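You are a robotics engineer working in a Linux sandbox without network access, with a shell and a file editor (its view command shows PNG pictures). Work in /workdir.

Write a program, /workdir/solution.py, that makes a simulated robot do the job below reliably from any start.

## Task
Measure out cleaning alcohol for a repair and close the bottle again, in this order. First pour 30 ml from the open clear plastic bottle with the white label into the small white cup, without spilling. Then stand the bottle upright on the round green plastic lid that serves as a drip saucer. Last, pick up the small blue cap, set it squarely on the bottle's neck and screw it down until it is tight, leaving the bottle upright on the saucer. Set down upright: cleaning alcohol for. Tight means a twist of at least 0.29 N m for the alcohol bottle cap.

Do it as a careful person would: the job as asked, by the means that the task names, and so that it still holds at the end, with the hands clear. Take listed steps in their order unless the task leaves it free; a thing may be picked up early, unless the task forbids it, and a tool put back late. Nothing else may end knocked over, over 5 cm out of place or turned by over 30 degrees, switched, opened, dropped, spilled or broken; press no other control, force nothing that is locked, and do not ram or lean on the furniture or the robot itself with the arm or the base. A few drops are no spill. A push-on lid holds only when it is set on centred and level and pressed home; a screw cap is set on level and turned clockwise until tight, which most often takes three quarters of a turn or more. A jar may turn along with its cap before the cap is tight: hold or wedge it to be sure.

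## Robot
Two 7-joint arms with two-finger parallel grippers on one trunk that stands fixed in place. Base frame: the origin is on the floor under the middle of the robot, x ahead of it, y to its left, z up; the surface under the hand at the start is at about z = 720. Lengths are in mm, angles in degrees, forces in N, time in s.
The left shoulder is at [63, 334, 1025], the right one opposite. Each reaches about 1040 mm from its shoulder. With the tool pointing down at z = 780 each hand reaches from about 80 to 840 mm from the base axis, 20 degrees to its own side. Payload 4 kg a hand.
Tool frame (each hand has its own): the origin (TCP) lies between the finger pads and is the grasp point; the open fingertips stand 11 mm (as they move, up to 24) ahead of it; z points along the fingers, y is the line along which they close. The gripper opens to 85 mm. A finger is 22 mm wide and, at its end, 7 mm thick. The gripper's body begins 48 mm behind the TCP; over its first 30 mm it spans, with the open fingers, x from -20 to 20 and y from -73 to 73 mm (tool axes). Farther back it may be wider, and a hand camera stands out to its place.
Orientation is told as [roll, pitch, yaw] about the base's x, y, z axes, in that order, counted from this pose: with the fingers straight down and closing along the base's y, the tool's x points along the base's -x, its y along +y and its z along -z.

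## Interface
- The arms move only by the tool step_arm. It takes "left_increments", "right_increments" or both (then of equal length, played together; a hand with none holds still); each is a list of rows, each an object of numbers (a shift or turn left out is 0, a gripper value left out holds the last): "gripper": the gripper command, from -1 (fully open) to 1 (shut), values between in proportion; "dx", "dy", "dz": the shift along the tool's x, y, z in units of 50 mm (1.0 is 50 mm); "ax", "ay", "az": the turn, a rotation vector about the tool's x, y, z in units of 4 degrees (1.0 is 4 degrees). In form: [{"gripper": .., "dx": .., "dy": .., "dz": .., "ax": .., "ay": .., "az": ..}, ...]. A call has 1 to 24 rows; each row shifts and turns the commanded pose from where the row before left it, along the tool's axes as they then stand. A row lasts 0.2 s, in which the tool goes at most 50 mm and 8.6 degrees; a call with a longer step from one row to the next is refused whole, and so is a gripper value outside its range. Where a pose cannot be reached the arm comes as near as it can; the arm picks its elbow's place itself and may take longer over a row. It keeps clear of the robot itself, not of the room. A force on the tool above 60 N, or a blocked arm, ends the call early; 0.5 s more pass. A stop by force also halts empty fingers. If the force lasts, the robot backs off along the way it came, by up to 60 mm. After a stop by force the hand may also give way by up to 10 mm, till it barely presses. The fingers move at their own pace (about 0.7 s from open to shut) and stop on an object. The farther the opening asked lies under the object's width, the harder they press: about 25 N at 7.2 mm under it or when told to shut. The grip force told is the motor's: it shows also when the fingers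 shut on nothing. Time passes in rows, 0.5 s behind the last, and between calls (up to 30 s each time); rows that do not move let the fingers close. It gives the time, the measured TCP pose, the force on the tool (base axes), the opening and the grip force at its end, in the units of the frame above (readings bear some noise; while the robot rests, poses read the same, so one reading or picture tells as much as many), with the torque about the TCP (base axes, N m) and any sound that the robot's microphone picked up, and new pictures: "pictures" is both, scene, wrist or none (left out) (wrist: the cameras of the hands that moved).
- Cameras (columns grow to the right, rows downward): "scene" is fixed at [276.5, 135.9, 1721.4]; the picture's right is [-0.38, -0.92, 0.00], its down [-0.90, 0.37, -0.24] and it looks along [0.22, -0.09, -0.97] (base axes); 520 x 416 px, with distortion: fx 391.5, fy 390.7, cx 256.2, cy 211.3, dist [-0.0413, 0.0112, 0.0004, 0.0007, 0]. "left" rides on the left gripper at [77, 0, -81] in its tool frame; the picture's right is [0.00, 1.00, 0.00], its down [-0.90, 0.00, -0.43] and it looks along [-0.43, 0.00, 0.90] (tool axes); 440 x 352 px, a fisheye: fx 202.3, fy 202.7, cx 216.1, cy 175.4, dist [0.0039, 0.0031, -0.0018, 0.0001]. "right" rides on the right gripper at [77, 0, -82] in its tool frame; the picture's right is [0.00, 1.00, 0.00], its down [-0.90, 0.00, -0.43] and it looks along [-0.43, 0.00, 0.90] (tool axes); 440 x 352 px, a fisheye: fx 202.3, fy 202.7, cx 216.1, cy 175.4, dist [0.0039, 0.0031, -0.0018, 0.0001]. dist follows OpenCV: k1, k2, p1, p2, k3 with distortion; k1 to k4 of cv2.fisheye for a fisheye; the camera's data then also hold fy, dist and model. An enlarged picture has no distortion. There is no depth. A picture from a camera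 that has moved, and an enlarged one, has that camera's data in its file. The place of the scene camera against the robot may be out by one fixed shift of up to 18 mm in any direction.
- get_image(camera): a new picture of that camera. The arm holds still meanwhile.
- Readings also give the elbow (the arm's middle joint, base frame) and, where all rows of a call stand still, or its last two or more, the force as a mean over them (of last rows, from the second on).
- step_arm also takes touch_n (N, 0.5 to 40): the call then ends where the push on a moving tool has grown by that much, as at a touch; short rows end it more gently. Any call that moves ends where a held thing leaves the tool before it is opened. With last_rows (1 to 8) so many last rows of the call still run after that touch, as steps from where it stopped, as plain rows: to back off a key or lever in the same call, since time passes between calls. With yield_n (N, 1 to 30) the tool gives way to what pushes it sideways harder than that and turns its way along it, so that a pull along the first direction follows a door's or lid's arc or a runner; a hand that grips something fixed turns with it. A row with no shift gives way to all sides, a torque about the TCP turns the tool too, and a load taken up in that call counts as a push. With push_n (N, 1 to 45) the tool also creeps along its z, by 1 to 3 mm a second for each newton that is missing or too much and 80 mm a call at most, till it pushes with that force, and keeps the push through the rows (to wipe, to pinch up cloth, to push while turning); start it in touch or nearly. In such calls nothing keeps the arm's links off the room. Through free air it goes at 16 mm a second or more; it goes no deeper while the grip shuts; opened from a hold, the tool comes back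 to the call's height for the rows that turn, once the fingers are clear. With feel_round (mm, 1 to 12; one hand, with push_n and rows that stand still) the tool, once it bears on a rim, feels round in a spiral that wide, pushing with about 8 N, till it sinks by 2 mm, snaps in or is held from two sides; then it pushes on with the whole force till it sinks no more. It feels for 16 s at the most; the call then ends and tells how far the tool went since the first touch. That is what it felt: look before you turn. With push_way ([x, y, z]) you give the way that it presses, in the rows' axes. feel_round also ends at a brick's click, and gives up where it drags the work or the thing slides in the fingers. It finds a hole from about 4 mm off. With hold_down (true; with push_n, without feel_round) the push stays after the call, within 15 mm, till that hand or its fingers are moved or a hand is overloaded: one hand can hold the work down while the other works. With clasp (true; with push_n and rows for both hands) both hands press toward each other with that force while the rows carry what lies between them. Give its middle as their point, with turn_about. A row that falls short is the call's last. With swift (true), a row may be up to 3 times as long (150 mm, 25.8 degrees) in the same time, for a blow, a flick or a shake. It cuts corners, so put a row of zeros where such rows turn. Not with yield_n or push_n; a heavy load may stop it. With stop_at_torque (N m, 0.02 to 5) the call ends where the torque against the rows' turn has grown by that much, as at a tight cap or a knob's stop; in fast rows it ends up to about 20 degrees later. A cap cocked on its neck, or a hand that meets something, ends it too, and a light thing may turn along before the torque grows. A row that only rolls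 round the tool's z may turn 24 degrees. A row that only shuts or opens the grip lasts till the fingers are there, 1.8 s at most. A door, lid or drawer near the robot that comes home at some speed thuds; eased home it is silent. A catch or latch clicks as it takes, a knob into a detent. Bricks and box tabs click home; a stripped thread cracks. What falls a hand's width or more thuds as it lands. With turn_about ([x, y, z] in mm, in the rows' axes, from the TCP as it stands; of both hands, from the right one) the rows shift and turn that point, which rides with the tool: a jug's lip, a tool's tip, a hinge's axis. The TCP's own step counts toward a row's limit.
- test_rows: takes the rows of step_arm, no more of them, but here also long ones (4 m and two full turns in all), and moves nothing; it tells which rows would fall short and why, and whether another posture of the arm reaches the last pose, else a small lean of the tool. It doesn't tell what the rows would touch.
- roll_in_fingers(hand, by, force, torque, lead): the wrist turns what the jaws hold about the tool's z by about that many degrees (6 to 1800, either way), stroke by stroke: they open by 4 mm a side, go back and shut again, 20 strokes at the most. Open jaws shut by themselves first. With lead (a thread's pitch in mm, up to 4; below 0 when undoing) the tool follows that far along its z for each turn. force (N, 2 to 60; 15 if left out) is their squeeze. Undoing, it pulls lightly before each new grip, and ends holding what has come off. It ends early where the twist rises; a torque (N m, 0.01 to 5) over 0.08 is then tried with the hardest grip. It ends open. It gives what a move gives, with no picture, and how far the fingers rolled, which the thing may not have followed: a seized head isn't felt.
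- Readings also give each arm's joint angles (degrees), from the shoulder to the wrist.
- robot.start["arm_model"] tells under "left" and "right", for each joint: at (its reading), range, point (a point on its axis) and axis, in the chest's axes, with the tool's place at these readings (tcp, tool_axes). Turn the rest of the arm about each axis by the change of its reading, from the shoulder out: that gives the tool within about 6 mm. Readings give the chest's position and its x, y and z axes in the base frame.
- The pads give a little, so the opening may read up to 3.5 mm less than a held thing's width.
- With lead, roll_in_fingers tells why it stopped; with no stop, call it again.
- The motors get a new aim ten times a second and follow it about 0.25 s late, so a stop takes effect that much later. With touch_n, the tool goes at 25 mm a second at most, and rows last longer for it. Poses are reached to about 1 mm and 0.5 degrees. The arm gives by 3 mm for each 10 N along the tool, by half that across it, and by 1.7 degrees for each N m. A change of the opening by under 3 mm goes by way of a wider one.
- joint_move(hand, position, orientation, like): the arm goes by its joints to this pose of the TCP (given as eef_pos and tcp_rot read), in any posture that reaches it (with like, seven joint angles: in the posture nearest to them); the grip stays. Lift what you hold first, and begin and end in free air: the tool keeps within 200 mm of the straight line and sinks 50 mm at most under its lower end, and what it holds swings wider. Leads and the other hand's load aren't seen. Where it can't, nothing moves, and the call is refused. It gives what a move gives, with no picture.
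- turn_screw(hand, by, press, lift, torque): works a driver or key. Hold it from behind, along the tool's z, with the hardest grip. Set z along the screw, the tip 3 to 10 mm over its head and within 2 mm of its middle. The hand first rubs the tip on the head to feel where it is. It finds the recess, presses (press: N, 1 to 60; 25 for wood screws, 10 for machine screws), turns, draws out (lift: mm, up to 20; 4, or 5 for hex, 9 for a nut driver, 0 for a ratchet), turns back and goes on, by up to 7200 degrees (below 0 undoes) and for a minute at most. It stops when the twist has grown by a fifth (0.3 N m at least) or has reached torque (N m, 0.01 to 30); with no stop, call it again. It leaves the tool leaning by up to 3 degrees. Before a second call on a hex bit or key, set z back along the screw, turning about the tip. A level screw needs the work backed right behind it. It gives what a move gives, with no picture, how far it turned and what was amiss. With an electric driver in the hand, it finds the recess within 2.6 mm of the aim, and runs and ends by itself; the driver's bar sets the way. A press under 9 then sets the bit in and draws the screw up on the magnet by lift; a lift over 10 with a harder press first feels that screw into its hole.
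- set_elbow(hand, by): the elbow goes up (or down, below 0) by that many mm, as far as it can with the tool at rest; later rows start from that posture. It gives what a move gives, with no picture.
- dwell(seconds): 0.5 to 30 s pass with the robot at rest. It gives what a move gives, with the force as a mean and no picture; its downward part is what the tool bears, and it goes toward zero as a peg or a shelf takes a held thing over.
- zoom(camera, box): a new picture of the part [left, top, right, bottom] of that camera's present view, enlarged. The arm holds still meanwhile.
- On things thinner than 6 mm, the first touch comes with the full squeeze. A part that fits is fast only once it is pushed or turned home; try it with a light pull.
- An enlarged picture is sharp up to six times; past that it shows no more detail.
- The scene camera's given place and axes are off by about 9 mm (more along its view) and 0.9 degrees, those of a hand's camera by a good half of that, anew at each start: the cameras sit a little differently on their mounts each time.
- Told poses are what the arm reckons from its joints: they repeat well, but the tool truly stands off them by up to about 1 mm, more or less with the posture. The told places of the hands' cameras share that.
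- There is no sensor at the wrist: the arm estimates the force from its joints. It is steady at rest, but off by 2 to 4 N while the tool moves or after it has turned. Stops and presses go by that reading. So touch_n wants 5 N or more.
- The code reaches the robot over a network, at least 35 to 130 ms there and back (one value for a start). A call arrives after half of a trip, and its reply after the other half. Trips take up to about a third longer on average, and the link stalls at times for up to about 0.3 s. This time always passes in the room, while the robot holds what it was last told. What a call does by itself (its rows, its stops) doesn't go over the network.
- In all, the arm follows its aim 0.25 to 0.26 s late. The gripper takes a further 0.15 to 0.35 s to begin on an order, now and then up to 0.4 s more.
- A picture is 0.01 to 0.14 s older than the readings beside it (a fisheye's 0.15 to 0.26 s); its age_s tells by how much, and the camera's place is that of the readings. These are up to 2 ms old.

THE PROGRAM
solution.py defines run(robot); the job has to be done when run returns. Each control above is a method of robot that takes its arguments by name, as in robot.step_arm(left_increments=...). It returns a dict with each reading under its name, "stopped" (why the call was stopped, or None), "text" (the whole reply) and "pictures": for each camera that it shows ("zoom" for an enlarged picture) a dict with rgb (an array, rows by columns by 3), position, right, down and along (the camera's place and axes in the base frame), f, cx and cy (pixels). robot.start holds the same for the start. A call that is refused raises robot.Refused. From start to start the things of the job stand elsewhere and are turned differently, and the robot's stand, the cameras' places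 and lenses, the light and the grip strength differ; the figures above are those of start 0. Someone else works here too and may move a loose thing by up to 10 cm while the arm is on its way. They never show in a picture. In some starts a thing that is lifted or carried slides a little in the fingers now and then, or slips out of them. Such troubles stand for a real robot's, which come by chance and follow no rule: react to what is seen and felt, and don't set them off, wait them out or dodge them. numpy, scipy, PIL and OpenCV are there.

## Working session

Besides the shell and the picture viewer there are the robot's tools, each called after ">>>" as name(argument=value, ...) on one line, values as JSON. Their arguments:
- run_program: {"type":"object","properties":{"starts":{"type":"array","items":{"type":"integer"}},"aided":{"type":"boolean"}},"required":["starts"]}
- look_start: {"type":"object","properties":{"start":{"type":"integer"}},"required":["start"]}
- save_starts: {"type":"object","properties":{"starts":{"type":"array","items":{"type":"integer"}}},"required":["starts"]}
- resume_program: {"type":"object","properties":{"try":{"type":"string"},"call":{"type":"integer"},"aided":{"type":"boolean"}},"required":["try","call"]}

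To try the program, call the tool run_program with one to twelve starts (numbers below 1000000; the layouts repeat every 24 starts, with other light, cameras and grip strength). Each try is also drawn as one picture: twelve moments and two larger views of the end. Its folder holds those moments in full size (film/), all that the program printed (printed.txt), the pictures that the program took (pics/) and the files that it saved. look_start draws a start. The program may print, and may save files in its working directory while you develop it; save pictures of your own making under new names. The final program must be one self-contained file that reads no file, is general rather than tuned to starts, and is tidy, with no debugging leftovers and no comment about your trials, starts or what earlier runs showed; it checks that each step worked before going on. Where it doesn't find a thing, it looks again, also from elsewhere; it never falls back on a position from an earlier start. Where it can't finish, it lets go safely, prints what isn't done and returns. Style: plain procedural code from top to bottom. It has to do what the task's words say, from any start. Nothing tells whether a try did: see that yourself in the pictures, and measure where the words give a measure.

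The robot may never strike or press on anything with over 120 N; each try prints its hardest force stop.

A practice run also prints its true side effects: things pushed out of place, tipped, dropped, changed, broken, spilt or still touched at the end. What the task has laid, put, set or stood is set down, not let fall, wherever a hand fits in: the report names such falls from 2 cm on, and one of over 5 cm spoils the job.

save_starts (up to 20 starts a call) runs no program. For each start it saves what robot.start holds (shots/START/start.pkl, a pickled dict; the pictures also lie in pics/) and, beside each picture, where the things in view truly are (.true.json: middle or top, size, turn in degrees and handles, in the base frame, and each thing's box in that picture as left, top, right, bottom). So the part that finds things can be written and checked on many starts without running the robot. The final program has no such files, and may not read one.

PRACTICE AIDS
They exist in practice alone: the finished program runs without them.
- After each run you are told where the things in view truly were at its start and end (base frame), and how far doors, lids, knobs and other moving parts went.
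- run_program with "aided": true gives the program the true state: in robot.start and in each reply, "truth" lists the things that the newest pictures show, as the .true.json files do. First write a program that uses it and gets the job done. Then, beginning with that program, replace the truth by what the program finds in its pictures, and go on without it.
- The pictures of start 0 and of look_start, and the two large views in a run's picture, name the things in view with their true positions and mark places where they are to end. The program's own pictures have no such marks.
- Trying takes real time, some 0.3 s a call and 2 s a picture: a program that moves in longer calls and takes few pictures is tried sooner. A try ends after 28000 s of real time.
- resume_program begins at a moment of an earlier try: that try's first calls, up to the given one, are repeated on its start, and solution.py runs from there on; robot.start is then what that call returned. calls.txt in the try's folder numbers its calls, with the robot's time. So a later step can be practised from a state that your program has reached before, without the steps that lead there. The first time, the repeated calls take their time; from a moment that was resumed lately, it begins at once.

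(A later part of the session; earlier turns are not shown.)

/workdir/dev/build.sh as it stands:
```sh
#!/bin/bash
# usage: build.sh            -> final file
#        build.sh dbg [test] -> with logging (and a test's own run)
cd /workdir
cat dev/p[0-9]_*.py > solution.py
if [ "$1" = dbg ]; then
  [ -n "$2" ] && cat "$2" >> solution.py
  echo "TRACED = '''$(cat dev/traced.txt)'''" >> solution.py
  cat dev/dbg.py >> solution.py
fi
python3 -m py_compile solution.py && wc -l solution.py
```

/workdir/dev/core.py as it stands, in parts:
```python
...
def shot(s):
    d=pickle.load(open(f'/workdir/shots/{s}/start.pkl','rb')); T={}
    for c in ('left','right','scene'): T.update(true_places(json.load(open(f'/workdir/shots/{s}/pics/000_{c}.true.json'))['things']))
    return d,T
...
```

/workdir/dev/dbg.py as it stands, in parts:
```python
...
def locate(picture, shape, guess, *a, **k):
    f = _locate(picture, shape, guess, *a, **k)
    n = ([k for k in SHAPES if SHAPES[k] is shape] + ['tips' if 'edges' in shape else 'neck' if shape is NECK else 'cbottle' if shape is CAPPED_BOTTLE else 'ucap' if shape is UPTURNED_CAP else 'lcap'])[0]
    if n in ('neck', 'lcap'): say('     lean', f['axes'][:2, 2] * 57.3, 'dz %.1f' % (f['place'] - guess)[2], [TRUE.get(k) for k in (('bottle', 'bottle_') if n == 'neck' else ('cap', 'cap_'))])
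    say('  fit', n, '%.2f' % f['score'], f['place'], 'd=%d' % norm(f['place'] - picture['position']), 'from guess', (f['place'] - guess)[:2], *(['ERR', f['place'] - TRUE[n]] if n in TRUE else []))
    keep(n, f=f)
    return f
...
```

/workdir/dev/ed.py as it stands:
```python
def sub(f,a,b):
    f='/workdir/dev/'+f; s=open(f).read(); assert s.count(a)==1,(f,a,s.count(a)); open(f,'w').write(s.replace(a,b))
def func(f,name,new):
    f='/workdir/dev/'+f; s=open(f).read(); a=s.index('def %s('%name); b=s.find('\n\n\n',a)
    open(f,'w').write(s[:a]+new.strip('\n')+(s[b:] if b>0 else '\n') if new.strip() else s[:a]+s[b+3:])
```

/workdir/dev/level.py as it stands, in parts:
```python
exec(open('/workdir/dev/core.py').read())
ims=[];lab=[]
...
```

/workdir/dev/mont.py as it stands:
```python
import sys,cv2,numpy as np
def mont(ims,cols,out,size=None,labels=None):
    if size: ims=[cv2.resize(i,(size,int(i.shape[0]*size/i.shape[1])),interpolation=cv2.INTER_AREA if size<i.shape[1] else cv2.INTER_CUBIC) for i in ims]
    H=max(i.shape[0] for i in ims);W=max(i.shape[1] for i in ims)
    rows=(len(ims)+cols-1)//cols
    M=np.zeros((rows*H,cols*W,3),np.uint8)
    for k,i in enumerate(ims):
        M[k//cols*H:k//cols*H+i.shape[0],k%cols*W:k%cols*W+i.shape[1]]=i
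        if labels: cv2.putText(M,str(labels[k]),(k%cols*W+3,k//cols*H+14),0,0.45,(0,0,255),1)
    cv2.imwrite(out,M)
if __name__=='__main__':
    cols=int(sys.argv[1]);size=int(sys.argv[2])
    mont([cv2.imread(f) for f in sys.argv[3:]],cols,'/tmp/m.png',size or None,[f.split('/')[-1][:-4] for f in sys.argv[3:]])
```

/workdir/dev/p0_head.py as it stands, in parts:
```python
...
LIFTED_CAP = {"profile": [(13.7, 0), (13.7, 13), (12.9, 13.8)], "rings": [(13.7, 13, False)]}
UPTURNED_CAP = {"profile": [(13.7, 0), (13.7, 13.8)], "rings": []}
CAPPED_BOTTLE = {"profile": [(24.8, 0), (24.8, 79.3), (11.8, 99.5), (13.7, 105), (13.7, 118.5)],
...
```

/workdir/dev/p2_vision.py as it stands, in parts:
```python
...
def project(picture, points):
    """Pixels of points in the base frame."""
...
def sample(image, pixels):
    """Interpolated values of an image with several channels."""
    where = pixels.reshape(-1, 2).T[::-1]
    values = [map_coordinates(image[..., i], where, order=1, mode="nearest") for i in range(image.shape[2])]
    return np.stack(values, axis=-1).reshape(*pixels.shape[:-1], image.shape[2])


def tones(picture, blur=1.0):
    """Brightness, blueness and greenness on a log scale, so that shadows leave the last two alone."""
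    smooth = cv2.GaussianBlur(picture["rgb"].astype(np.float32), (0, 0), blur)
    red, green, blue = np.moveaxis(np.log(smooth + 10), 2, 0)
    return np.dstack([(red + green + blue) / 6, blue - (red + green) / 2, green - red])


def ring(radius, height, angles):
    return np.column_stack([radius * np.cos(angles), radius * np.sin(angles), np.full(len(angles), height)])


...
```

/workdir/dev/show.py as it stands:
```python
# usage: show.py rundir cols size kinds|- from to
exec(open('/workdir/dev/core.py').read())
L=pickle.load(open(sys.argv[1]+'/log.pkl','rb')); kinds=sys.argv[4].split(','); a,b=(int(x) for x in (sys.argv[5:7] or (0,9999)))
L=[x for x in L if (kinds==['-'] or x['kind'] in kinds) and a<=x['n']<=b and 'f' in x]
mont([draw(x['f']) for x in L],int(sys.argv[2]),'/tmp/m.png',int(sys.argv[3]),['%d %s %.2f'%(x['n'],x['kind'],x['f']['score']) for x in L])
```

View /tmp/m.png

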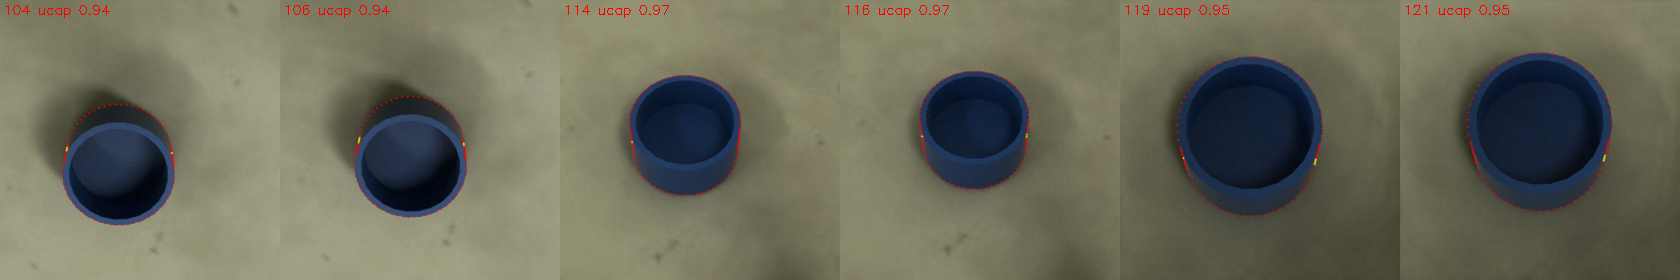

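```bash
cd /workdir; python3 - <<'E'
exec(open('dev/ed.py').read())
sub('p0_head.py','UPTURNED_CAP = {"profile": [(13.7, 0), (13.7, 13.8)], "rings": []}','UPTURNED_CAP = {"profile": [(13.7, 0.5), (13.7, 14)], "rings": [(11.9, 14, True)]}')
exec(open('/workdir/dev/core.py').read())
L=pickle.load(open('runs/027_start0/log.pkl','rb'))
for x in [x for x in L if x['kind']=='ucap' and 78<x['n']<150]:
    f=locate(x['f']['picture'],UPTURNED_CAP,x['truth']['cap'],(9,9,0),1.5); print(x['n'],round(f['score'],2),f['place']-x['truth']['cap'])
    if 100<x['n']<125:
        p=x['f']['picture']; im=tones(p); t=sample(im,project(p,x['truth']['cap']+np.vstack([ring(r,7,np.arange(0,6.3,.3)) for r in (3,7,10)])))-np.median(im.reshape(-1,3),axis=0); print('    ',np.percentile(t,[10,50,90],axis=0).T.ravel())
E
cat > dev/sum.sh <<'E'
#!/bin/bash
for d in "$@"; do echo "== $d"; grep -h "MOUNT\|<< cup_volume\|>> trickle\|standing\|tight \|pinched\|touch \[\|SHORT\|REFUSED\|sound\|fingers rolled\|>> put_bottle_aside\|>> relay\|>> slide_saucer\|Error\|left the tool\|>> carry" $d/log.txt | sed 's/^\[\([0-9]*\) [0-9]*s\]/\1/; s/<< cup_volume/v/; s/^[0-9]* v / /' | cut -c1-${W:-60} | tr '\n' '|'; echo; done
E
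chmod +x dev/sum.sh; dev/build.sh dbg
```

```text
79 0.43 [2.81 5.56 7.33]
81 0.44 [2.34 5.45 6.99]
104 0.93 [ 0.97 -1.58  1.85]
     [-0.96 -0.43 -0.32  0.58  0.62  0.7   0.21  0.24  0.3 ]
106 0.93 [ 0.9  -1.61  2.2 ]
     [-0.94 -0.43 -0.32  0.58  0.62  0.7   0.21  0.24  0.28]
114 0.91 [2.84 1.2  1.75]
     [-0.63 -0.53 -0.37  0.83  0.9   0.97  0.38  0.46  0.52]
116 0.91 [1.9  0.97 1.95]
     [-0.63 -0.54 -0.38  0.82  0.89  0.99  0.39  0.45  0.51]
119 0.9 [ 2.69 -0.53  0.86]
     [-0.55 -0.38 -0.36  0.73  0.79  0.86  0.3   0.35  0.44]
121 0.89 [ 2.02 -0.28  1.21]
     [-0.55 -0.38 -0.36  0.72  0.79  0.85  0.3   0.35  0.42]
148 0.51 [-3.94 -6.4   7.63]
1497 solution.py
```

>>> run_program(starts=[2,6,9,11], aided=true)

```text
start 2: the program ran to its end; ended at 279 s after 142 calls; force stops 0; side effects: none; picture: runs/028_start2/film.png
truly, at the start (base frame, mm): cleaning alcohol bottle middle [488.0, 195.0, 777.0], turned 130.0 degrees; parts washing cup middle [649.0, 183.0, 745.0], turned 58.0 degrees; green plastic lid middle [926.0, 74.0, 724.0], turned 48.0 degrees; glass fuse middle [550.0, -193.0, 723.0], turned 100.0 degrees; alcohol bottle cap middle [600.0, -43.0, 721.0], turned 90.0 degrees; blackened fuse middle [600.0, -193.0, 723.0], turned 100.0 degrees; dusting brush middle [598.0, -365.0, 724.0], turned 10.0 degrees
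truly, at the end (base frame, mm): cleaning alcohol bottle middle [488.0, 195.0, 777.0], turned 130.0 degrees; parts washing cup middle [649.0, 183.0, 745.0], turned 58.0 degrees; green plastic lid middle [998.0, 43.0, 724.0], turned 47.0 degrees; sorting tray middle [480.0, -490.0, 731.0], turned 90.0 degrees; grey 9 V battery middle [628.0, -450.0, 728.0], turned -180.0 degrees; dusting brush middle [598.0, -365.0, 724.0], turned 10.0 degrees; blue 9 V battery middle [628.0, -490.0, 728.0], turned -180.0 degrees; glass fuse middle [550.0, -193.0, 723.0], turned 100.0 degrees; blackened fuse middle [600.0, -193.0, 723.0], turned 100.0 degrees
truly, parts that move: spares drawer slides from 0 (shut) to 280 (open) mm: 0 at the start, 0 to 0 on the way, 0 at the end; tool drawer slides from 0 (shut) to 280 (open) mm: 0 at the start, 0 to 0 on the way, 0 at the end
Trouble: the left arm has no free way to the saucer
Trouble: there is no free way to slide the saucer
Trouble: there is no free way to slide the saucer
Trouble: there is no free way to slide the saucer
Trouble: there is no free way to slide the saucer
Trouble: there is no free way to slide the saucer
Trouble: there is no free way to slide the saucer
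Not done: getting the saucer within reach, pouring 30 ml into the cup, standing the bottle on the saucer, screwing the cap tight, leaving the saucer in its place

start 6: the program ran to its end; ended at 672 s after 526 calls; force stops 0; side effects: none; picture: runs/028_start6/film.png
truly, at the start (base frame, mm): cleaning alcohol bottle middle [758.0, 154.0, 777.0], turned 83.0 degrees; parts washing cup middle [1003.0, 45.0, 745.0], turned 155.0 degrees; green plastic lid middle [984.0, 187.0, 724.0], turned 53.0 degrees
truly, at the end (base frame, mm): cleaning alcohol bottle middle [985.0, 187.0, 780.0], turned 47.0 degrees; parts washing cup middle [1003.0, 45.0, 745.0], turned 155.0 degrees; green plastic lid middle [985.0, 187.0, 724.0], turned 44.0 degrees; sorting tray middle [480.0, -540.0, 731.0], turned 90.0 degrees; dusting brush middle [598.0, -415.0, 724.0], turned 10.0 degrees; grey 9 V battery middle [628.0, -500.0, 728.0], turned -180.0 degrees; blue 9 V battery middle [628.0, -540.0, 728.0], turned -180.0 degrees; glass fuse middle [734.0, -300.0, 723.0], turned 100.0 degrees
truly, parts that move: spares drawer slides from 0 (shut) to 280 (open) mm: 0 at the start, 0 to 0 on the way, 0 at the end
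The cup holds 30.3 ml.
Trouble: stopped in row 14 (right hand): the held thing left the tool; the commanded pose is now the measured one
The cap sits squarely and took a twist of 0.42 N m.
Trouble: the saucer did not get back to its place
The job is done.

start 9: the program ran to its end; ended at 840 s after 664 calls; force stops 0; side effects: dish was pushed out of place; picture: runs/028_start9/film.png
truly, at the start (base frame, mm): cleaning alcohol bottle middle [454.0, 64.0, 777.0], turned -16.0 degrees; parts washing cup middle [765.0, 137.0, 745.0], turned -102.0 degrees; green plastic lid middle [884.0, -227.0, 724.0], turned 168.0 degrees; alcohol bottle cap middle [608.0, -200.0, 721.0], turned 90.0 degrees
truly, at the end (base frame, mm): cleaning alcohol bottle middle [720.0, -252.0, 780.0], turned 37.0 degrees; parts washing cup middle [765.0, 137.0, 745.0], turned -102.0 degrees; green plastic lid middle [721.0, -251.0, 724.0], turned 157.0 degrees; dusting brush middle [548.0, -465.0, 724.0], turned 10.0 degrees; sorting tray middle [430.0, -590.0, 731.0], turned 90.0 degrees; grey 9 V battery middle [578.0, -550.0, 728.0], turned -180.0 degrees; blackened fuse middle [608.0, -350.0, 723.0], turned 100.0 degrees; blue 9 V battery middle [578.0, -590.0, 728.0], turned -180.0 degrees; alcohol bottle cap middle [608.0, -200.0, 721.0], turned 90.0 degrees
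truly, parts that move: spares drawer slides from 0 (shut) to 280 (open) mm: 0 at the start, 0 to 0 on the way, 0 at the end
The cup holds 29.9 ml.
Trouble: the cap could not be seen from near by
Trouble: the cap could not be seen from near by
Trouble: the cap could not be seen from near by
Trouble: the cap could not be seen from near by
Trouble: the cap could not be seen from near by
Trouble: the cap could not be seen from near by
Trouble: the cap could not be seen from near by
Not done: screwing the cap tight, leaving the saucer in its place

start 11: the program ran to its end; ended at 498 s after 386 calls; force stops 0; side effects: dish was pushed out of place; picture: runs/028_start11/film.png
truly, at the start (base frame, mm): cleaning alcohol bottle middle [527.0, 172.0, 777.0], turned -117.0 degrees; parts washing cup middle [529.0, 371.0, 745.0], turned 24.0 degrees; green plastic lid middle [833.0, 223.0, 724.0], turned -102.0 degrees; alcohol bottle cap middle [686.0, -100.0, 721.0], turned 90.0 degrees; glass fuse middle [636.0, -250.0, 723.0], turned 100.0 degrees; blackened fuse middle [686.0, -250.0, 723.0], turned 100.0 degrees; dusting brush middle [498.0, -365.0, 724.0], turned 10.0 degrees
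truly, at the end (base frame, mm): cleaning alcohol bottle middle [606.0, 50.0, 780.0], turned 122.0 degrees; parts washing cup middle [529.0, 371.0, 745.0], turned 24.0 degrees; green plastic lid middle [607.0, 50.0, 724.0], turned -111.0 degrees; grey 9 V battery middle [528.0, -450.0, 728.0], turned -180.0 degrees; blue 9 V battery middle [528.0, -490.0, 728.0], turned -180.0 degrees; dusting brush middle [498.0, -365.0, 724.0], turned 10.0 degrees; sorting tray middle [380.0, -490.0, 731.0], turned 90.0 degrees; glass fuse middle [636.0, -250.0, 723.0], turned 100.0 degrees; blackened fuse middle [686.0, -250.0, 723.0], turned 100.0 degrees
The cup holds 31.3 ml.
Trouble: stopped in row 9 (right hand): the held thing left the tool; the commanded pose is now the measured one
Trouble: there is no free way to get at the cap
Trouble: there is no free way to get at the cap
Trouble: there is no free way to get at the cap
Trouble: there is no free way to get at the cap
Trouble: there is no free way to get at the cap
Trouble: there is no free way to get at the cap
Not done: screwing the cap tight, leaving the saucer in its place
```

```bash
cd /workdir; dev/sum.sh runs/028_start{2,6,9,11}; echo; sed -n '/slide_saucer/,$p' runs/028_start2/log.txt | head -30 | cut -c1-150; echo; sed -n '/pick_up_cap/,$p' runs/028_start9/log.txt | head -24 | cut -c1-150; tail -n 22 runs/028_start11/log.txt | cut -c1-330
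```

```text
== runs/028_start2
32 MOUNT left [  0.5  -7.7 -19.2] [ 3.9  0.8 -1.8] 0.2s|64 MOUNT right [-2.9  0.2  0.9] [-3.9 -5.   2.7] 0.2s|64 >> slide_saucer|92 >> slide_saucer|102 >> slide_saucer|112 >> slide_saucer|122 >> slide_saucer|132 >> slide_saucer|142 >> slide_saucer|
== runs/028_start6
32 MOUNT left [ 0.4 -2.6 -8.7] [ 6.  -8.3  1.8] 0.2s|60 MOUNT right [-1.8  2.9 -7.1] [ 0.8  3.  -1.6] 0.1s|60 >> slide_saucer|76 touch [ 0.7  0.  -0.1]|117 >> carry the cup| 0.0|130 >> trickle -31.95813104498475 -80 86.72631578947369 0.0| 0.0| 0.0| 0.0| 0.0| 0.0| 3.54| 10.06| 11.73| 20.35| 24.37| 28.03| 30.35|174 >> carry the saucer|201 >> relay_cap|219 touch [ 0.5 -0.3  1.6]|220 pinched [ 1.9 -0.4  2.2] 26.9 18.2|224 stopped: step_arm stopped in row 14 (right hand): the he|288 touch [-0.   0.2  0. ]|289 pinched [1.5 0.9 0.7] 28.2 22.3|307 standing 5.568254596337056 141.79999999999995|317 ['fingers rolled: 245.0', 'strokes: 4', 'stopped: the tw|322 tight [  0.1   0.7 117.1] 0.03858767774548842|335 >> slide_saucer [[985.9 186.2 720. ]]|349 touch [ 0.4  0.1 -3.3]|365 >> slide_saucer [[985.9 186.2 720. ]]|379 touch [ 0.8 -0.7 -3. ]|395 >> slide_saucer [[985.9 186.2 720. ]]|411 touch [ 0.7 -0.3 -3.4]|427 >> slide_saucer [[985.9 186.2 720. ]]|441 touch [ 0.5  0.6 -3.3]|476 >> slide_saucer [[985.9 186.2 720. ]]|494 touch [-0.1  0.2 -3.1]|
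== runs/028_start9
33 MOUNT left [3.3 5.9 7.2] [ 0.7 -3.9 -1.6] 0.2s|47 REFUSED joint_move it found no way there; nothing moved|66 MOUNT right [ 0.9 -1.8  2.3] [-0.2 -0.9  1.3] 0.2s|66 >> slide_saucer|82 touch [0.8 0.3 0. ]|121 >> carry the cup| 0.0|136 >> trickle -30.164208149200377 -80 86.72631578947369 0.0| 0.0| 0.0| 0.0| 0.0| 0.0| 0.0| 10.06| 16.85| 21.23| 25.28| 27.11| 29.88|180 >> carry the saucer|
== runs/028_start11
39 MOUNT left [ 8.4  0.4 -2.6] [4.4 0.7 3.1] 0.1s|73 MOUNT right [ 1.3  0.5 12.6] [-0.4 -2.5 -1.1] 0.1s|73 >> slide_saucer|89 touch [ 0.7 -0.1  0. ]|130 >> carry the cup| 0.0|143 >> trickle 65.36131310942058 80 86.72631578947369 0.0| 0.0| 0.0| 0.0| 0.0| 0.0| 0.0| 8.81| 15.98| 19.47| 19.91| 24.82| 26.19| 27.11| 31.28|191 >> carry the saucer|265 touch [-0.6 -0.1  0.1]|266 pinched [0.2 0.9 0.5] 27.5 19.5|270 stopped: step_arm stopped in row 9 (right hand): the hel|302 >> relay_cap|319 >> relay_cap|336 >> relay_cap|352 >> relay_cap|369 >> relay_cap|386 >> relay_cap|

[64 112s] >> slide_saucer
[65 115s] >> come_near left saucer 2
[69 121s]   fit saucer 0.92 [927.   73.  721.1] d=234 from guess [ 3.9 -0.5] ERR [ 1.  -1.   1.1]
[71 123s]   fit saucer 0.92 [927.2  73.  719.9] d=235 from guess [ 0.2 -0.1] ERR [ 1.2 -1.  -0.1]
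[74 125s]   fit saucer 0.02 [930.7  77.8 721.6] d=169 from guess [3.5 4.9] ERR [-67.3  34.8   1.6]
[74 125s] >> search left saucer [927.2  73.  720. ]
[76 125s]   fit saucer 0.95 [999.3  41.8 719.7] d=184 from guess [0.2 0.9] ERR [ 1.3 -1.2 -0.3]
[78 127s]   fit saucer 0.95 [999.3  41.8 719.5] d=184 from guess [ 0. -0.] ERR [ 1.3 -1.2 -0.5]
[80 129s] >> clear_hands
[82 136s] >> find_again saucer bottle cup cap
[84 142s] >> search left saucer [680.  60. 720.]
[86 142s]   fit bottle 0.73 [489.1 194.7 720.5] d=415 from guess [ 2.9 -0.1] ERR [ 1.1 -0.3  0.5]
[87 142s]   fit cup 0.82 [649.9 182.8 720.2] d=449 from guess [2.7 0.9] ERR [ 0.9 -0.2  0.2]
[88 142s]   fit cap 0.99 [602.  -43.9 715.9] d=477 from guess [ 3.6 -0.7] ERR [ 2.  -0.9 -4.1]
[88 142s]   fit ucap 0.59 [596.2 -35.8 720.8] d=468 from guess [-2.2  7.4]
[91 153s]   fit saucer 0.96 [998.7  43.6 722.8] d=616 from guess [-0.7  1.8] ERR [0.7 0.6 2.8]
[92 159s] >> slide_saucer
[92 159s] >> clear_hands
[92 159s] >> find_again saucer bottle cup cap
[94 166s] >> search left saucer [680.  60. 720.]
[96 166s]   fit bottle 0.73 [489.3 194.7 720.4] d=415 from guess [0.2 0. ] ERR [ 1.3 -0.3  0.4]
[97 166s]   fit cup 0.82 [650.3 182.9 719.7] d=450 from guess [0.4 0. ] ERR [ 1.3 -0.1 -0.3]
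[98 166s]   fit cap 0.99 [602.4 -44.8 714.4] d=478 from guess [ 0.4 -0.9] ERR [ 2.4 -1.8 -5.6]
[98 166s]   fit ucap 0.60 [597.1 -35.6 720.6] d=468 from guess [-5.   8.3]
[101 177s]   fit saucer 0.96 [998.8  43.3 722.9] d=616 from guess [ 0.1 -0.3] ERR [0.8 0.3 2.9]
[102 183s] >> slide_saucer
[102 183s] >> clear_hands
[102 183s] >> find_again saucer bottle cup cap
[104 190s] >> search left saucer [680.  60. 720.]
[106 190s]   fit bottle 0.73 [489.2 194.8 720.3] d=415 from guess [-0.1  0.1] ERR [ 1.2 -0.2  0.3]

[234 264s] >> pick_up_cap
[234 264s] >> come_near right cap 2
[238 269s]   fit cap 0.98 [ 608.9 -197.5  720.2] d=205 from guess [1.1 0.7] ERR [0.9 2.5 0.2]
[238 269s]   fit ucap 0.50 [ 616.4 -197.2  727.8] d=196 from guess [8.5 1. ]
[240 271s]   fit cap 0.98 [ 607.8 -198.2  720. ] d=206 from guess [-1.2 -0.7] ERR [-0.2  1.8  0. ]
[240 271s]   fit ucap 0.48 [ 611.7 -198.4  716.6] d=208 from guess [ 2.7 -0.9]
[242 272s]   fit cap 0.98 [ 607.8 -198.3  720.3] d=205 from guess [-0.  -0.1] ERR [-0.2  1.7  0.3]
[242 272s]   fit ucap 0.40 [ 612.8 -198.1  720.5] d=203 from guess [5.  0.1]
[245 274s]   fit cap 0.41 [ 608.8 -198.1  722. ] d=135 from guess [1.  0.3] ERR [0.8 1.9 2. ]
[245 274s]   fit ucap 0.15 [ 613.8 -198.2  718.8] d=135 from guess [6.  0.1]
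[245 274s] >> search right cap [ 607.8 -198.3  720. ]
[247 274s]   fit cap 0.41 [ 608.1 -198.4  720.6] d=137 from guess [ 4.4 -0.1] ERR [0.1 1.6 0.6]
[247 274s]   fit ucap 0.18 [ 615.6 -198.3  720.4] d=133 from guess [11.8  0.1]
[249 276s]   fit cap 0.44 [ 608.2 -198.4  720.7] d=137 from guess [ 0.5 -0.1] ERR [0.2 1.6 0.7]
[249 276s]   fit ucap 0.19 [ 614.5 -198.2  719.2] d=135 from guess [6.8 0.1]
[249 276s] >> search right cap [ 607.8 -198.3  720. ]
[251 276s]   fit cap 0.43 [ 607.9 -198.5  720.3] d=137 from guess [ 4.2 -0.1] ERR [-0.1  1.5  0.3]
[251 276s]   fit ucap 0.18 [ 617.3 -198.2  722.5] d=130 from guess [13.5  0.2]
[253 280s] >> clear_hands
[262 298s] >> find_again saucer bottle cup cap
[265 304s]   fit saucer 0.80 [ 722.2 -250.6  719. ] d=620 from guess [0.3 1.5] ERR [ 1.2  0.4 -1. ]
[265 304s] >> search left bottle [680.  60. 720.]
[267 304s]   fit bottle 0.22 [ 683.1 -178.1  723.8] d=556 from guess [11.1 -6.1] ERR [-36.9  72.9   0.8]
[268 304s]   fit bottle 0.08 [332.8 -21.4 718.4] d=449 from guess [-23.2 -21.4] ERR [-387.2  229.6   -4.6]
[369 466s] >> clear_hands
[369 466s] >> find_again saucer bottle cup cap
[372 473s]   fit saucer 0.79 [607.3  49.8 720.1] d=438 from guess [-0.6  0.2] ERR [ 0.3 -0.2  0.1]
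[373 473s]   fit bottle 0.67 [606.8  49.1 722. ] d=436 from guess [-0.2  0.2] ERR [ 0.8 -0.9 -1. ]
[374 473s]   fit cup 0.80 [529.  370.1 720.3] d=468 from guess [-0.4 -0.3] ERR [-0.  -0.9  0.3]
[375 473s]   fit cap 0.26 [646.1  47.4 719. ] d=453 from guess [ 1.9 -0.4] ERR [ 2.1 -0.6 -4. ]
[375 473s]   fit ucap 0.23 [638.7  50.4 724.3] d=445 from guess [-5.5  2.6]
[375 473s] >> search left cap [680.  60. 720.]
[379 484s]   fit cap 0.52 [645.2  46.8 720. ] d=407 from guess [ 1. -1.] ERR [ 1.2 -1.2 -3. ]
[379 484s]   fit ucap 0.31 [640.2  57.4 725.7] d=396 from guess [-4.   9.6]
[379 484s] >> search left cap [680.  60. 720.]
[381 484s]   fit cap 0.52 [645.   46.9 720.1] d=407 from guess [-7.  -1.1] ERR [ 1.  -1.1 -2.9]
[381 484s]   fit ucap 0.31 [640.9  56.4 723.8] d=398 from guess [-11.1   8.4]
[382 484s]   fit cap 0.37 [1143.    83.8  717.3] d=731 from guess [23.  -8.2] ERR [499.   35.8  -5.7]
[382 484s]   fit ucap 0.34 [1132.3   87.4  723.1] d=718 from guess [12.3 -4.6]
[385 494s]   fit cap 0.98 [644.2  47.4 720.7] d=355 from guess [-0.  -0.4] ERR [ 0.2 -0.6 -2.3]
[385 494s]   fit ucap 0.52 [649.   50.4 725. ] d=349 from guess [4.8 2.6]
[386 498s] >> close_bottle
[386 498s] >> ready_cap
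[386 498s] >> relay_cap
[386 498s] >> clear_hands
[386 498s] END {'bottle': array([606.,  50., 723.]), 'bottle_': (122.0, 0), 'cup': array([529., 371., 720.]), 'cup_': (24.0, 0), 'saucer': array([607.,  50., 720.]), 'saucer_': (-111.0, 0), 'cap': array([644.,  48., 723.]), 'cap_': (-178.0, 0)}
```

```bash
cd /workdir; python3 dev/show.py runs/028_start9 4 400 cap 238 247; sed -n '/return_saucer/,$p' runs/028_start6/log.txt | grep "saucer" | cut -c1-130 | head -50; sed -n '/relay_cap/,/clear_hands/p' runs/028_start6/log.txt | cut -c1-130; grep -n "" runs/028_start6/log.txt | sed -n '/left the tool/,/close_bottle/p' | grep "fit cap" | cut -c1-130
```

```text
[335 434s] >> return_saucer
[335 434s] >> slide_saucer [[985.9 186.2 720. ]]
[336 435s] >> come_near right saucer 2
[340 443s]   fit saucer 0.76 [687.1 -88.1 719.3] d=250 from guess [-2.8 -0.2] ERR [-1.9 -1.1 -0.7]
[342 444s]   fit saucer 0.77 [687.2 -88.3 718.8] d=250 from guess [ 0.1 -0.2] ERR [-1.8 -1.3 -1.2]
[345 446s]   fit saucer 0.75 [687.7 -87.4 719.8] d=172 from guess [0.5 0.9] ERR [-1.3 -0.4 -0.2]
[347 447s]   fit saucer 0.76 [687.  -88.3 718.7] d=173 from guess [-0.7 -0.9] ERR [-2.  -1.3 -1.3]
[359 461s]   fit saucer 0.76 [732.8 -53.8 719. ] d=240 from guess [ 0.2 -4.9] ERR [-2.2 -0.8 -1. ]
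[361 463s]   fit saucer 0.76 [732.7 -54.  719.2] d=239 from guess [-0.1 -0.2] ERR [-2.3 -1.  -0.8]
[365 472s] >> slide_saucer [[985.9 186.2 720. ]]
[366 473s] >> come_near right saucer 2
[370 480s]   fit saucer 0.77 [732.9 -54.2 719.4] d=250 from guess [ 0.2 -0.2] ERR [-2.1 -1.2 -0.6]
[372 481s]   fit saucer 0.77 [733.  -54.  718.9] d=251 from guess [0.  0.2] ERR [-2.  -1.  -1.1]
[375 483s]   fit saucer 0.75 [732.6 -53.9 719.1] d=173 from guess [-0.3  0.2] ERR [-2.4 -0.9 -0.9]
[377 484s]   fit saucer 0.75 [732.7 -53.8 718.8] d=174 from guess [0.1 0.1] ERR [-2.3 -0.8 -1.2]
[389 498s]   fit saucer 0.76 [756.6 -35.  718.8] d=240 from guess [-2.  -2.1] ERR [-1.4 -1.  -1.2]
[391 499s]   fit saucer 0.76 [756.6 -35.  718.9] d=240 from guess [-0. -0.] ERR [-1.4 -1.  -1.1]
[395 507s] >> slide_saucer [[985.9 186.2 720. ]]
[396 508s] >> come_near right saucer 2
[400 516s]   fit saucer 0.77 [757.1 -35.7 719.8] d=250 from guess [ 0.5 -0.7] ERR [-0.9 -1.7 -0.2]
[402 518s]   fit saucer 0.77 [756.4 -35.3 719. ] d=251 from guess [-0.6  0.4] ERR [-1.6 -1.3 -1. ]
[405 519s]   fit saucer 0.76 [758.  -36.7 719.7] d=172 from guess [ 1.6 -1.4] ERR [ 0.  -2.7 -0.3]
[407 520s]   fit saucer 0.76 [756.2 -34.9 718.9] d=173 from guess [-1.9  1.8] ERR [-1.8 -0.9 -1.1]
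[409 522s]   fit saucer 0.75 [756.3 -35.  718.9] d=173 from guess [ 0.1 -0. ] ERR [-1.7 -1.  -1.1]
[421 537s]   fit saucer 0.76 [819.2  24.8 718.7] d=241 from guess [-1.6 -1. ] ERR [-1.8 -0.2 -1.3]
[423 538s]   fit saucer 0.76 [819.2  24.9 718.7] d=241 from guess [-0.   0.1] ERR [-1.8 -0.1 -1.3]
[427 546s] >> slide_saucer [[985.9 186.2 720. ]]
[428 548s] >> come_near right saucer 2
[432 554s]   fit saucer 0.76 [818.8  25.5 720. ] d=250 from guess [-0.3  0.6] ERR [-2.2  0.5 -0. ]
[434 555s]   fit saucer 0.76 [819.   24.6 719. ] d=250 from guess [ 0.1 -0.8] ERR [-2.  -0.4 -1. ]
[437 557s]   fit saucer 0.77 [819.   23.6 718.9] d=173 from guess [ 0. -1.] ERR [-2.  -1.4 -1.1]
[439 558s]   fit saucer 0.78 [818.7  24.5 718.9] d=173 from guess [-0.3  0.8] ERR [-2.3 -0.5 -1.1]
[451 575s]   fit saucer 0.76 [851.5 103.6 719. ] d=240 from guess [-0.7 -1.4] ERR [-1.5 -1.4 -1. ]
[453 576s]   fit saucer 0.76 [851.4 103.6 719.1] d=240 from guess [-0. -0.] ERR [-1.6 -1.4 -0.9]
[457 582s] >> find_again saucer bottle cup cap
[459 588s] >> search left saucer [680.  60. 720.]
[470 599s]   fit saucer 0.78 [853.7 104.9 719.9] d=496 from guess [2.3 1.3] ERR [ 0.7 -0.1 -0.1]
[476 607s] >> return_saucer
[476 607s] >> slide_saucer [[985.9 186.2 720. ]]
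[477 608s] >> come_near left saucer 2
[481 615s]   fit saucer 0.74 [856.1 103.3 718.6] d=252 from guess [ 2.4 -1.6] ERR [ 3.1 -1.7 -1.4]
[483 616s]   fit saucer 0.73 [855.4 104.7 719. ] d=251 from guess [-0.7  1.4] ERR [ 2.4 -0.3 -1. ]
[485 618s]   fit saucer 0.74 [855.4 104.8 718.9] d=251 from guess [0.  0.1] ERR [ 2.4 -0.2 -1.1]
[488 619s]   fit saucer 0.71 [856.6 103.2 719.7] d=174 from guess [ 1.2 -1.6] ERR [ 3.6 -1.8 -0.3]
[490 620s]   fit saucer 0.70 [855.5 104.1 718.8] d=175 from guess [-1.2  0.9] ERR [ 2.5 -0.9 -1.2]
[492 622s]   fit saucer 0.69 [855.5 104.1 718.8] d=175 from guess [-0. -0.] ERR [ 2.5 -0.9 -1.2]
[506 640s]   fit saucer 0.75 [986.8 186.7 718.9] d=242 from guess [-2.3  4.6] ERR [ 1.8 -0.3 -1.1]
[508 641s]   fit saucer 0.75 [986.8 186.6 719.2] d=242 from guess [-0.  -0.1] ERR [ 1.8 -0.4 -0.8]
[512 648s] >> find_again saucer bottle
[514 654s] >> search left saucer [680.  60. 720.]
[201 243s] >> relay_cap
[201 243s] >> come_near right cap 2
[205 253s]   fit cap 0.99 [ 782.7 -149.9  721.3] d=218 from guess [0.3 1.4] ERR [-1.3  0.1  1.3]
[205 253s]   fit ucap 0.66 [ 782.3 -149.9  723.1] d=216 from guess [-0.1  1.4]
[207 255s]   fit cap 0.99 [ 782.2 -151.   721. ] d=218 from guess [-0.5 -1.1] ERR [-1.8 -1.   1. ]
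[207 255s]   fit ucap 0.54 [ 782.1 -149.9  725.8] d=213 from guess [-0.5  0. ]
[209 256s]   fit cap 0.99 [ 782.1 -151.   720.9] d=218 from guess [-0.1  0. ] ERR [-1.9 -1.   0.9]
[209 256s]   fit ucap 0.63 [ 782.1 -151.   723.5] d=216 from guess [-0.1  0. ]
[212 258s]   fit cap 0.99 [ 783.1 -151.4  721.1] d=151 from guess [ 1.  -0.4] ERR [-0.9 -1.4  1.1]
[212 258s]   fit ucap 0.42 [ 783.9 -148.   723.7] d=147 from guess [1.8 3. ]
[214 260s]   fit cap 0.99 [ 782.1 -151.1  719.8] d=152 from guess [-1.   0.3] ERR [-1.9 -1.1 -0.2]
[214 260s]   fit ucap 0.43 [ 783.1 -147.6  723. ] d=148 from guess [0.  3.8]
[219 266s] stopped: step_arm stopped in row 16 (right hand): the force on the tool changed by as much as was asked; the commanded 
[219 266s] touch [ 0.5 -0.3  1.6]
[220 270s] pinched [ 1.9 -0.4  2.2] 26.9 18.2
[224 275s] stopped: step_arm stopped in row 14 (right hand): the held thing left the tool; the commanded pose is now the measured 
[224 275s] >> clear_hands
178:[242 294s]   fit cap 0.23 [ 791.3 -152.4  718. ] d=604 from guess [ 9.1 -1.3] ERR [146.3  58.6  -2. ]
181:[244 294s]   fit cap 0.99 [ 647.9 -214.1  713.9] d=581 from guess [ 3.9 -6.1] ERR [ 2.9 -3.1 -6.1]
```

View /tmp/m.png

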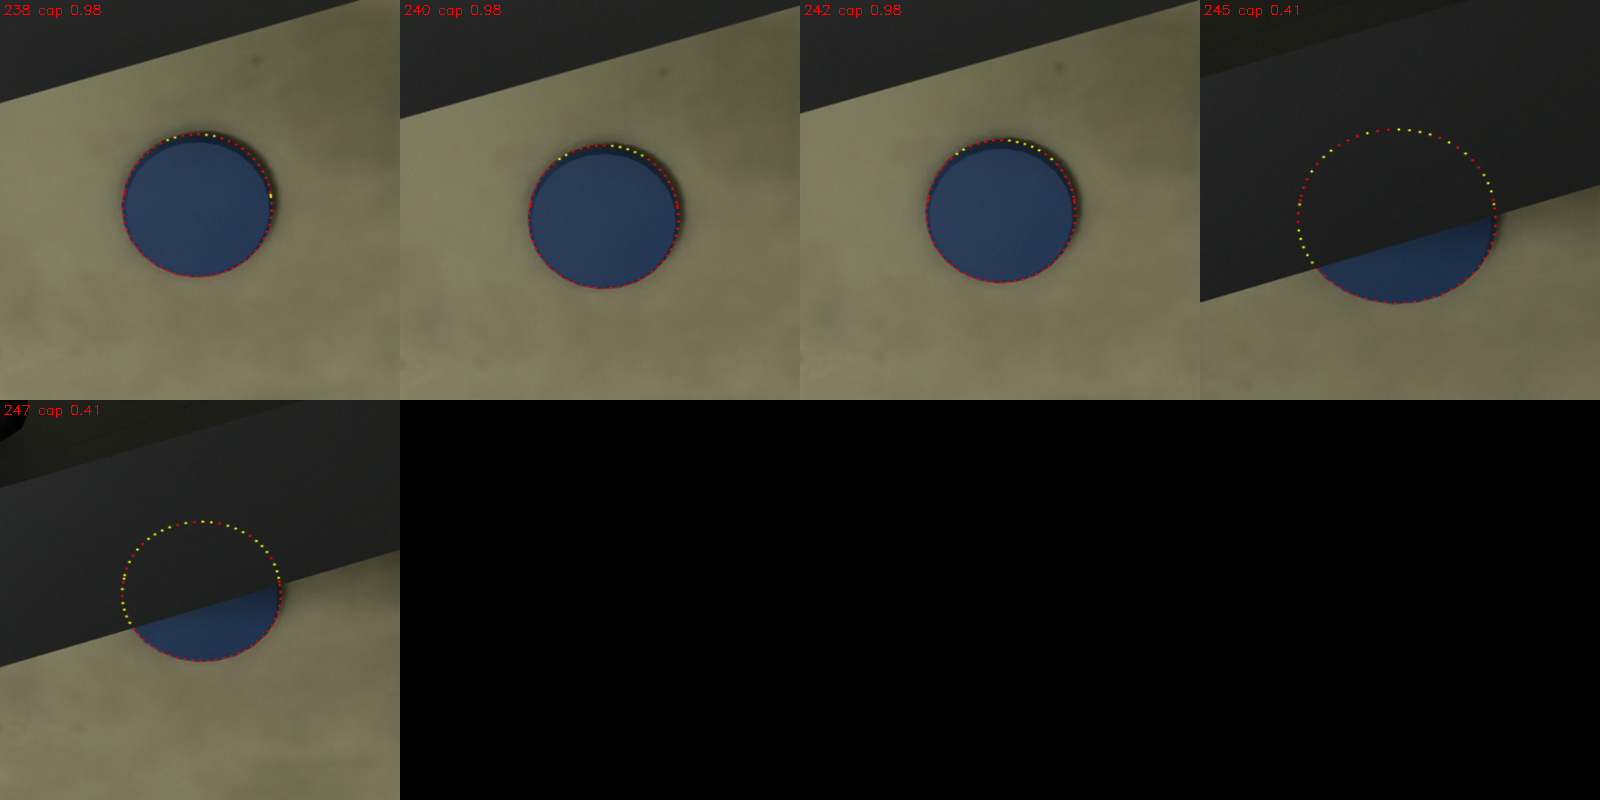

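```bash
cd /workdir; for s in 6 9 11; do grep "held 0" runs/028_start$s/log.txt | awk '{print $NF}' | tr '\n' ' '; echo; done; python3 - <<'E'
exec(open('/workdir/dev/core.py').read())
d,T=shot(0); print(d['arm_model']['left']); print(d['arm_model']['right']['range'])
for s in range(24):
    d,T=shot(s); O={}
    for c in ('left','right','scene'):
        for t in json.load(open(f'/workdir/shots/{s}/pics/000_{c}.true.json'))['things']: O[t['name']]=t
    print(s,{k:v[:2].astype(int).tolist() for k,v in T.items()},[O[k]['centre'][:2] for k in ('sorting tray','glass fuse','dusting brush') if k in O])
print([(k,v['centre'],v['size']) for k,v in O.items()])
E
```

```text
50.3] 50.2] 50.5] 51.1] 50.1] 50.8] 50.3] ] 52.8] 51.2] 50.5] 50.5] ] 50.6] 
49.8] 50.3] 50.6] ] 54.2] 54.3] 53.8] 54.4] 54.2] 54.6] 54.1] 53.7] 53.8] 54.2] 
51.1] 50.9] 51.2] 51.8] 51.5] 51.8] 51.7] 51.3] 52.1] 52.2] 51.3] 54.5] 54.5] 54.7] 
{'at': [34.2, 27.18, 65.09, 88.75, -24.89, 79.91, -147.19], 'range': [[-175.0, 175.0], [-126.0, 126.0], [-175.0, 175.0], [2.0, 145.0], [-175.0, 175.0], [-117.0, 117.0], [-175.0, 175.0]], 'point': [[60.0, 330.0, -128.4], [63.0, 334.4, 0.0], [146.1, 285.7, 187.1], [228.3, 226.6, 371.7], [403.6, 332.7, 333.0], [491.4, 389.1, 314.7], [491.8, 389.1, 147.2]], 'axis': [[0.0, 0.0, -1.0], [0.5621, 0.8271, 0.0], [0.3778, -0.2567, 0.8896], [-0.4305, 0.8019, 0.4143], [0.8278, 0.5338, -0.1729], [-0.542, 0.8404, -0.0003], [0.0021, 0.001, -1.0]], 'slides': [False, False, False, False, False, False, False], 'tcp': [492.1, 389.3, 5.2], 'tool_axes': [[-1.0, -0.0002, -0.0021], [-0.0002, 1.0, 0.001], [0.0021, 0.001, -1.0]]}
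[[-175.0, 175.0], [-126.0, 126.0], [-175.0, 175.0], [2.0, 145.0], [-175.0, 175.0], [-117.0, 117.0], [-175.0, 175.0]]
0 {'bottle': [400, 193], 'cup': [651, 241], 'saucer': [748, 26], 'cap': [550, -105]} [[500.0, -255.0], [548.0, -415.0]]
1 {'bottle': [549, -128], 'cup': [787, 231], 'saucer': [772, 88], 'cap': [651, -150]} [[601.0, -300.0]]
2 {'bottle': [488, 195], 'cup': [649, 183], 'saucer': [926, 74], 'cap': [600, -43]} [[550.0, -193.0], [598.0, -365.0]]
3 {'bottle': [405, -212], 'cup': [552, 176], 'saucer': [602, 36], 'cap': [455, -200]} [[380.0, -590.0], [405.0, -350.0], [498.0, -465.0]]
4 {'bottle': [457, -228], 'cup': [668, 271], 'saucer': [753, -100], 'cap': [533, -150]} [[483.0, -300.0], [498.0, -415.0]]
5 {'bottle': [299, 235], 'cup': [660, 317], 'saucer': [703, 170], 'cap': [500, 30]} []
6 {'bottle': [758, 154], 'cup': [1003, 45], 'saucer': [984, 187]} []
7 {'bottle': [342, -88], 'cup': [462, 93], 'saucer': [668, -93], 'cap': [362, -150]} [[380.0, -540.0], [312.0, -300.0], [498.0, -415.0]]
8 {'bottle': [493, 62], 'cup': [531, 407], 'saucer': [842, -182], 'cap': [651, -100]} [[498.0, -365.0]]
9 {'bottle': [454, 64], 'cup': [765, 137], 'saucer': [884, -227], 'cap': [608, -200]} []
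10 {'bottle': [448, 0], 'cup': [588, 377], 'saucer': [845, 36], 'cap': [634, -100]} [[498.0, -365.0]]
11 {'bottle': [527, 172], 'cup': [529, 371], 'saucer': [833, 223], 'cap': [686, -100]} [[636.0, -250.0], [498.0, -365.0]]
12 {'bottle': [338, -62], 'cup': [576, 118], 'saucer': [827, 5], 'cap': [500, -108]} [[498.0, -415.0]]
13 {'bottle': [367, -28], 'cup': [319, 97], 'saucer': [575, 55], 'cap': [390, -150]} [[340.0, -300.0], [498.0, -415.0]]
14 {'bottle': [633, 124], 'cup': [311, 220], 'saucer': [560, -45], 'cap': [500, -134]} [[450.0, -284.0]]
15 {'bottle': [468, 111], 'cup': [361, 377], 'saucer': [602, -175], 'cap': [428, -100]} [[430.0, -490.0], [378.0, -250.0], [548.0, -365.0]]
16 {'bottle': [619, -185], 'cup': [519, 329], 'saucer': [795, -164], 'cap': [542, -150]} [[492.0, -300.0], [598.0, -415.0]]
17 {'bottle': [343, -90], 'cup': [383, 151], 'saucer': [496, -230], 'cap': [387, -200]} [[430.0, -590.0], [337.0, -350.0], [548.0, -465.0]]
18 {'bottle': [658, 7], 'cup': [554, 304], 'saucer': [769, 106], 'cap': [590, -150]} [[548.0, -415.0]]
19 {'bottle': [552, 282], 'cup': [373, 299], 'saucer': [741, -84], 'cap': [550, -83]} []
20 {'bottle': [700, 178], 'cup': [601, -100], 'saucer': [842, -40], 'cap': [699, -200]} [[598.0, -465.0]]
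21 {'bottle': [341, 205], 'cup': [502, 219], 'saucer': [571, 79], 'cap': [450, -150]} [[400.0, -300.0]]
22 {'bottle': [642, 168], 'cup': [543, 280], 'saucer': [861, 19], 'cap': [723, -100]} [[548.0, -365.0]]
23 {'bottle': [521, 132], 'cup': [667, 150], 'saucer': [862, -51], 'cap': [629, -200]} []
[('cleaning alcohol bottle', [521.0, 132.0, 777.0], [50.0, 50.0, 115.0]), ('parts washing cup', [667.0, 150.0, 745.0], [60.0, 58.0, 50.0]), ('green plastic lid', [862.0, -51.0, 724.0], [112.0, 112.0, 9.0]), ('alcohol bottle cap', [629.0, -200.0, 721.0], [27.0, 27.0, 3.0])]
```

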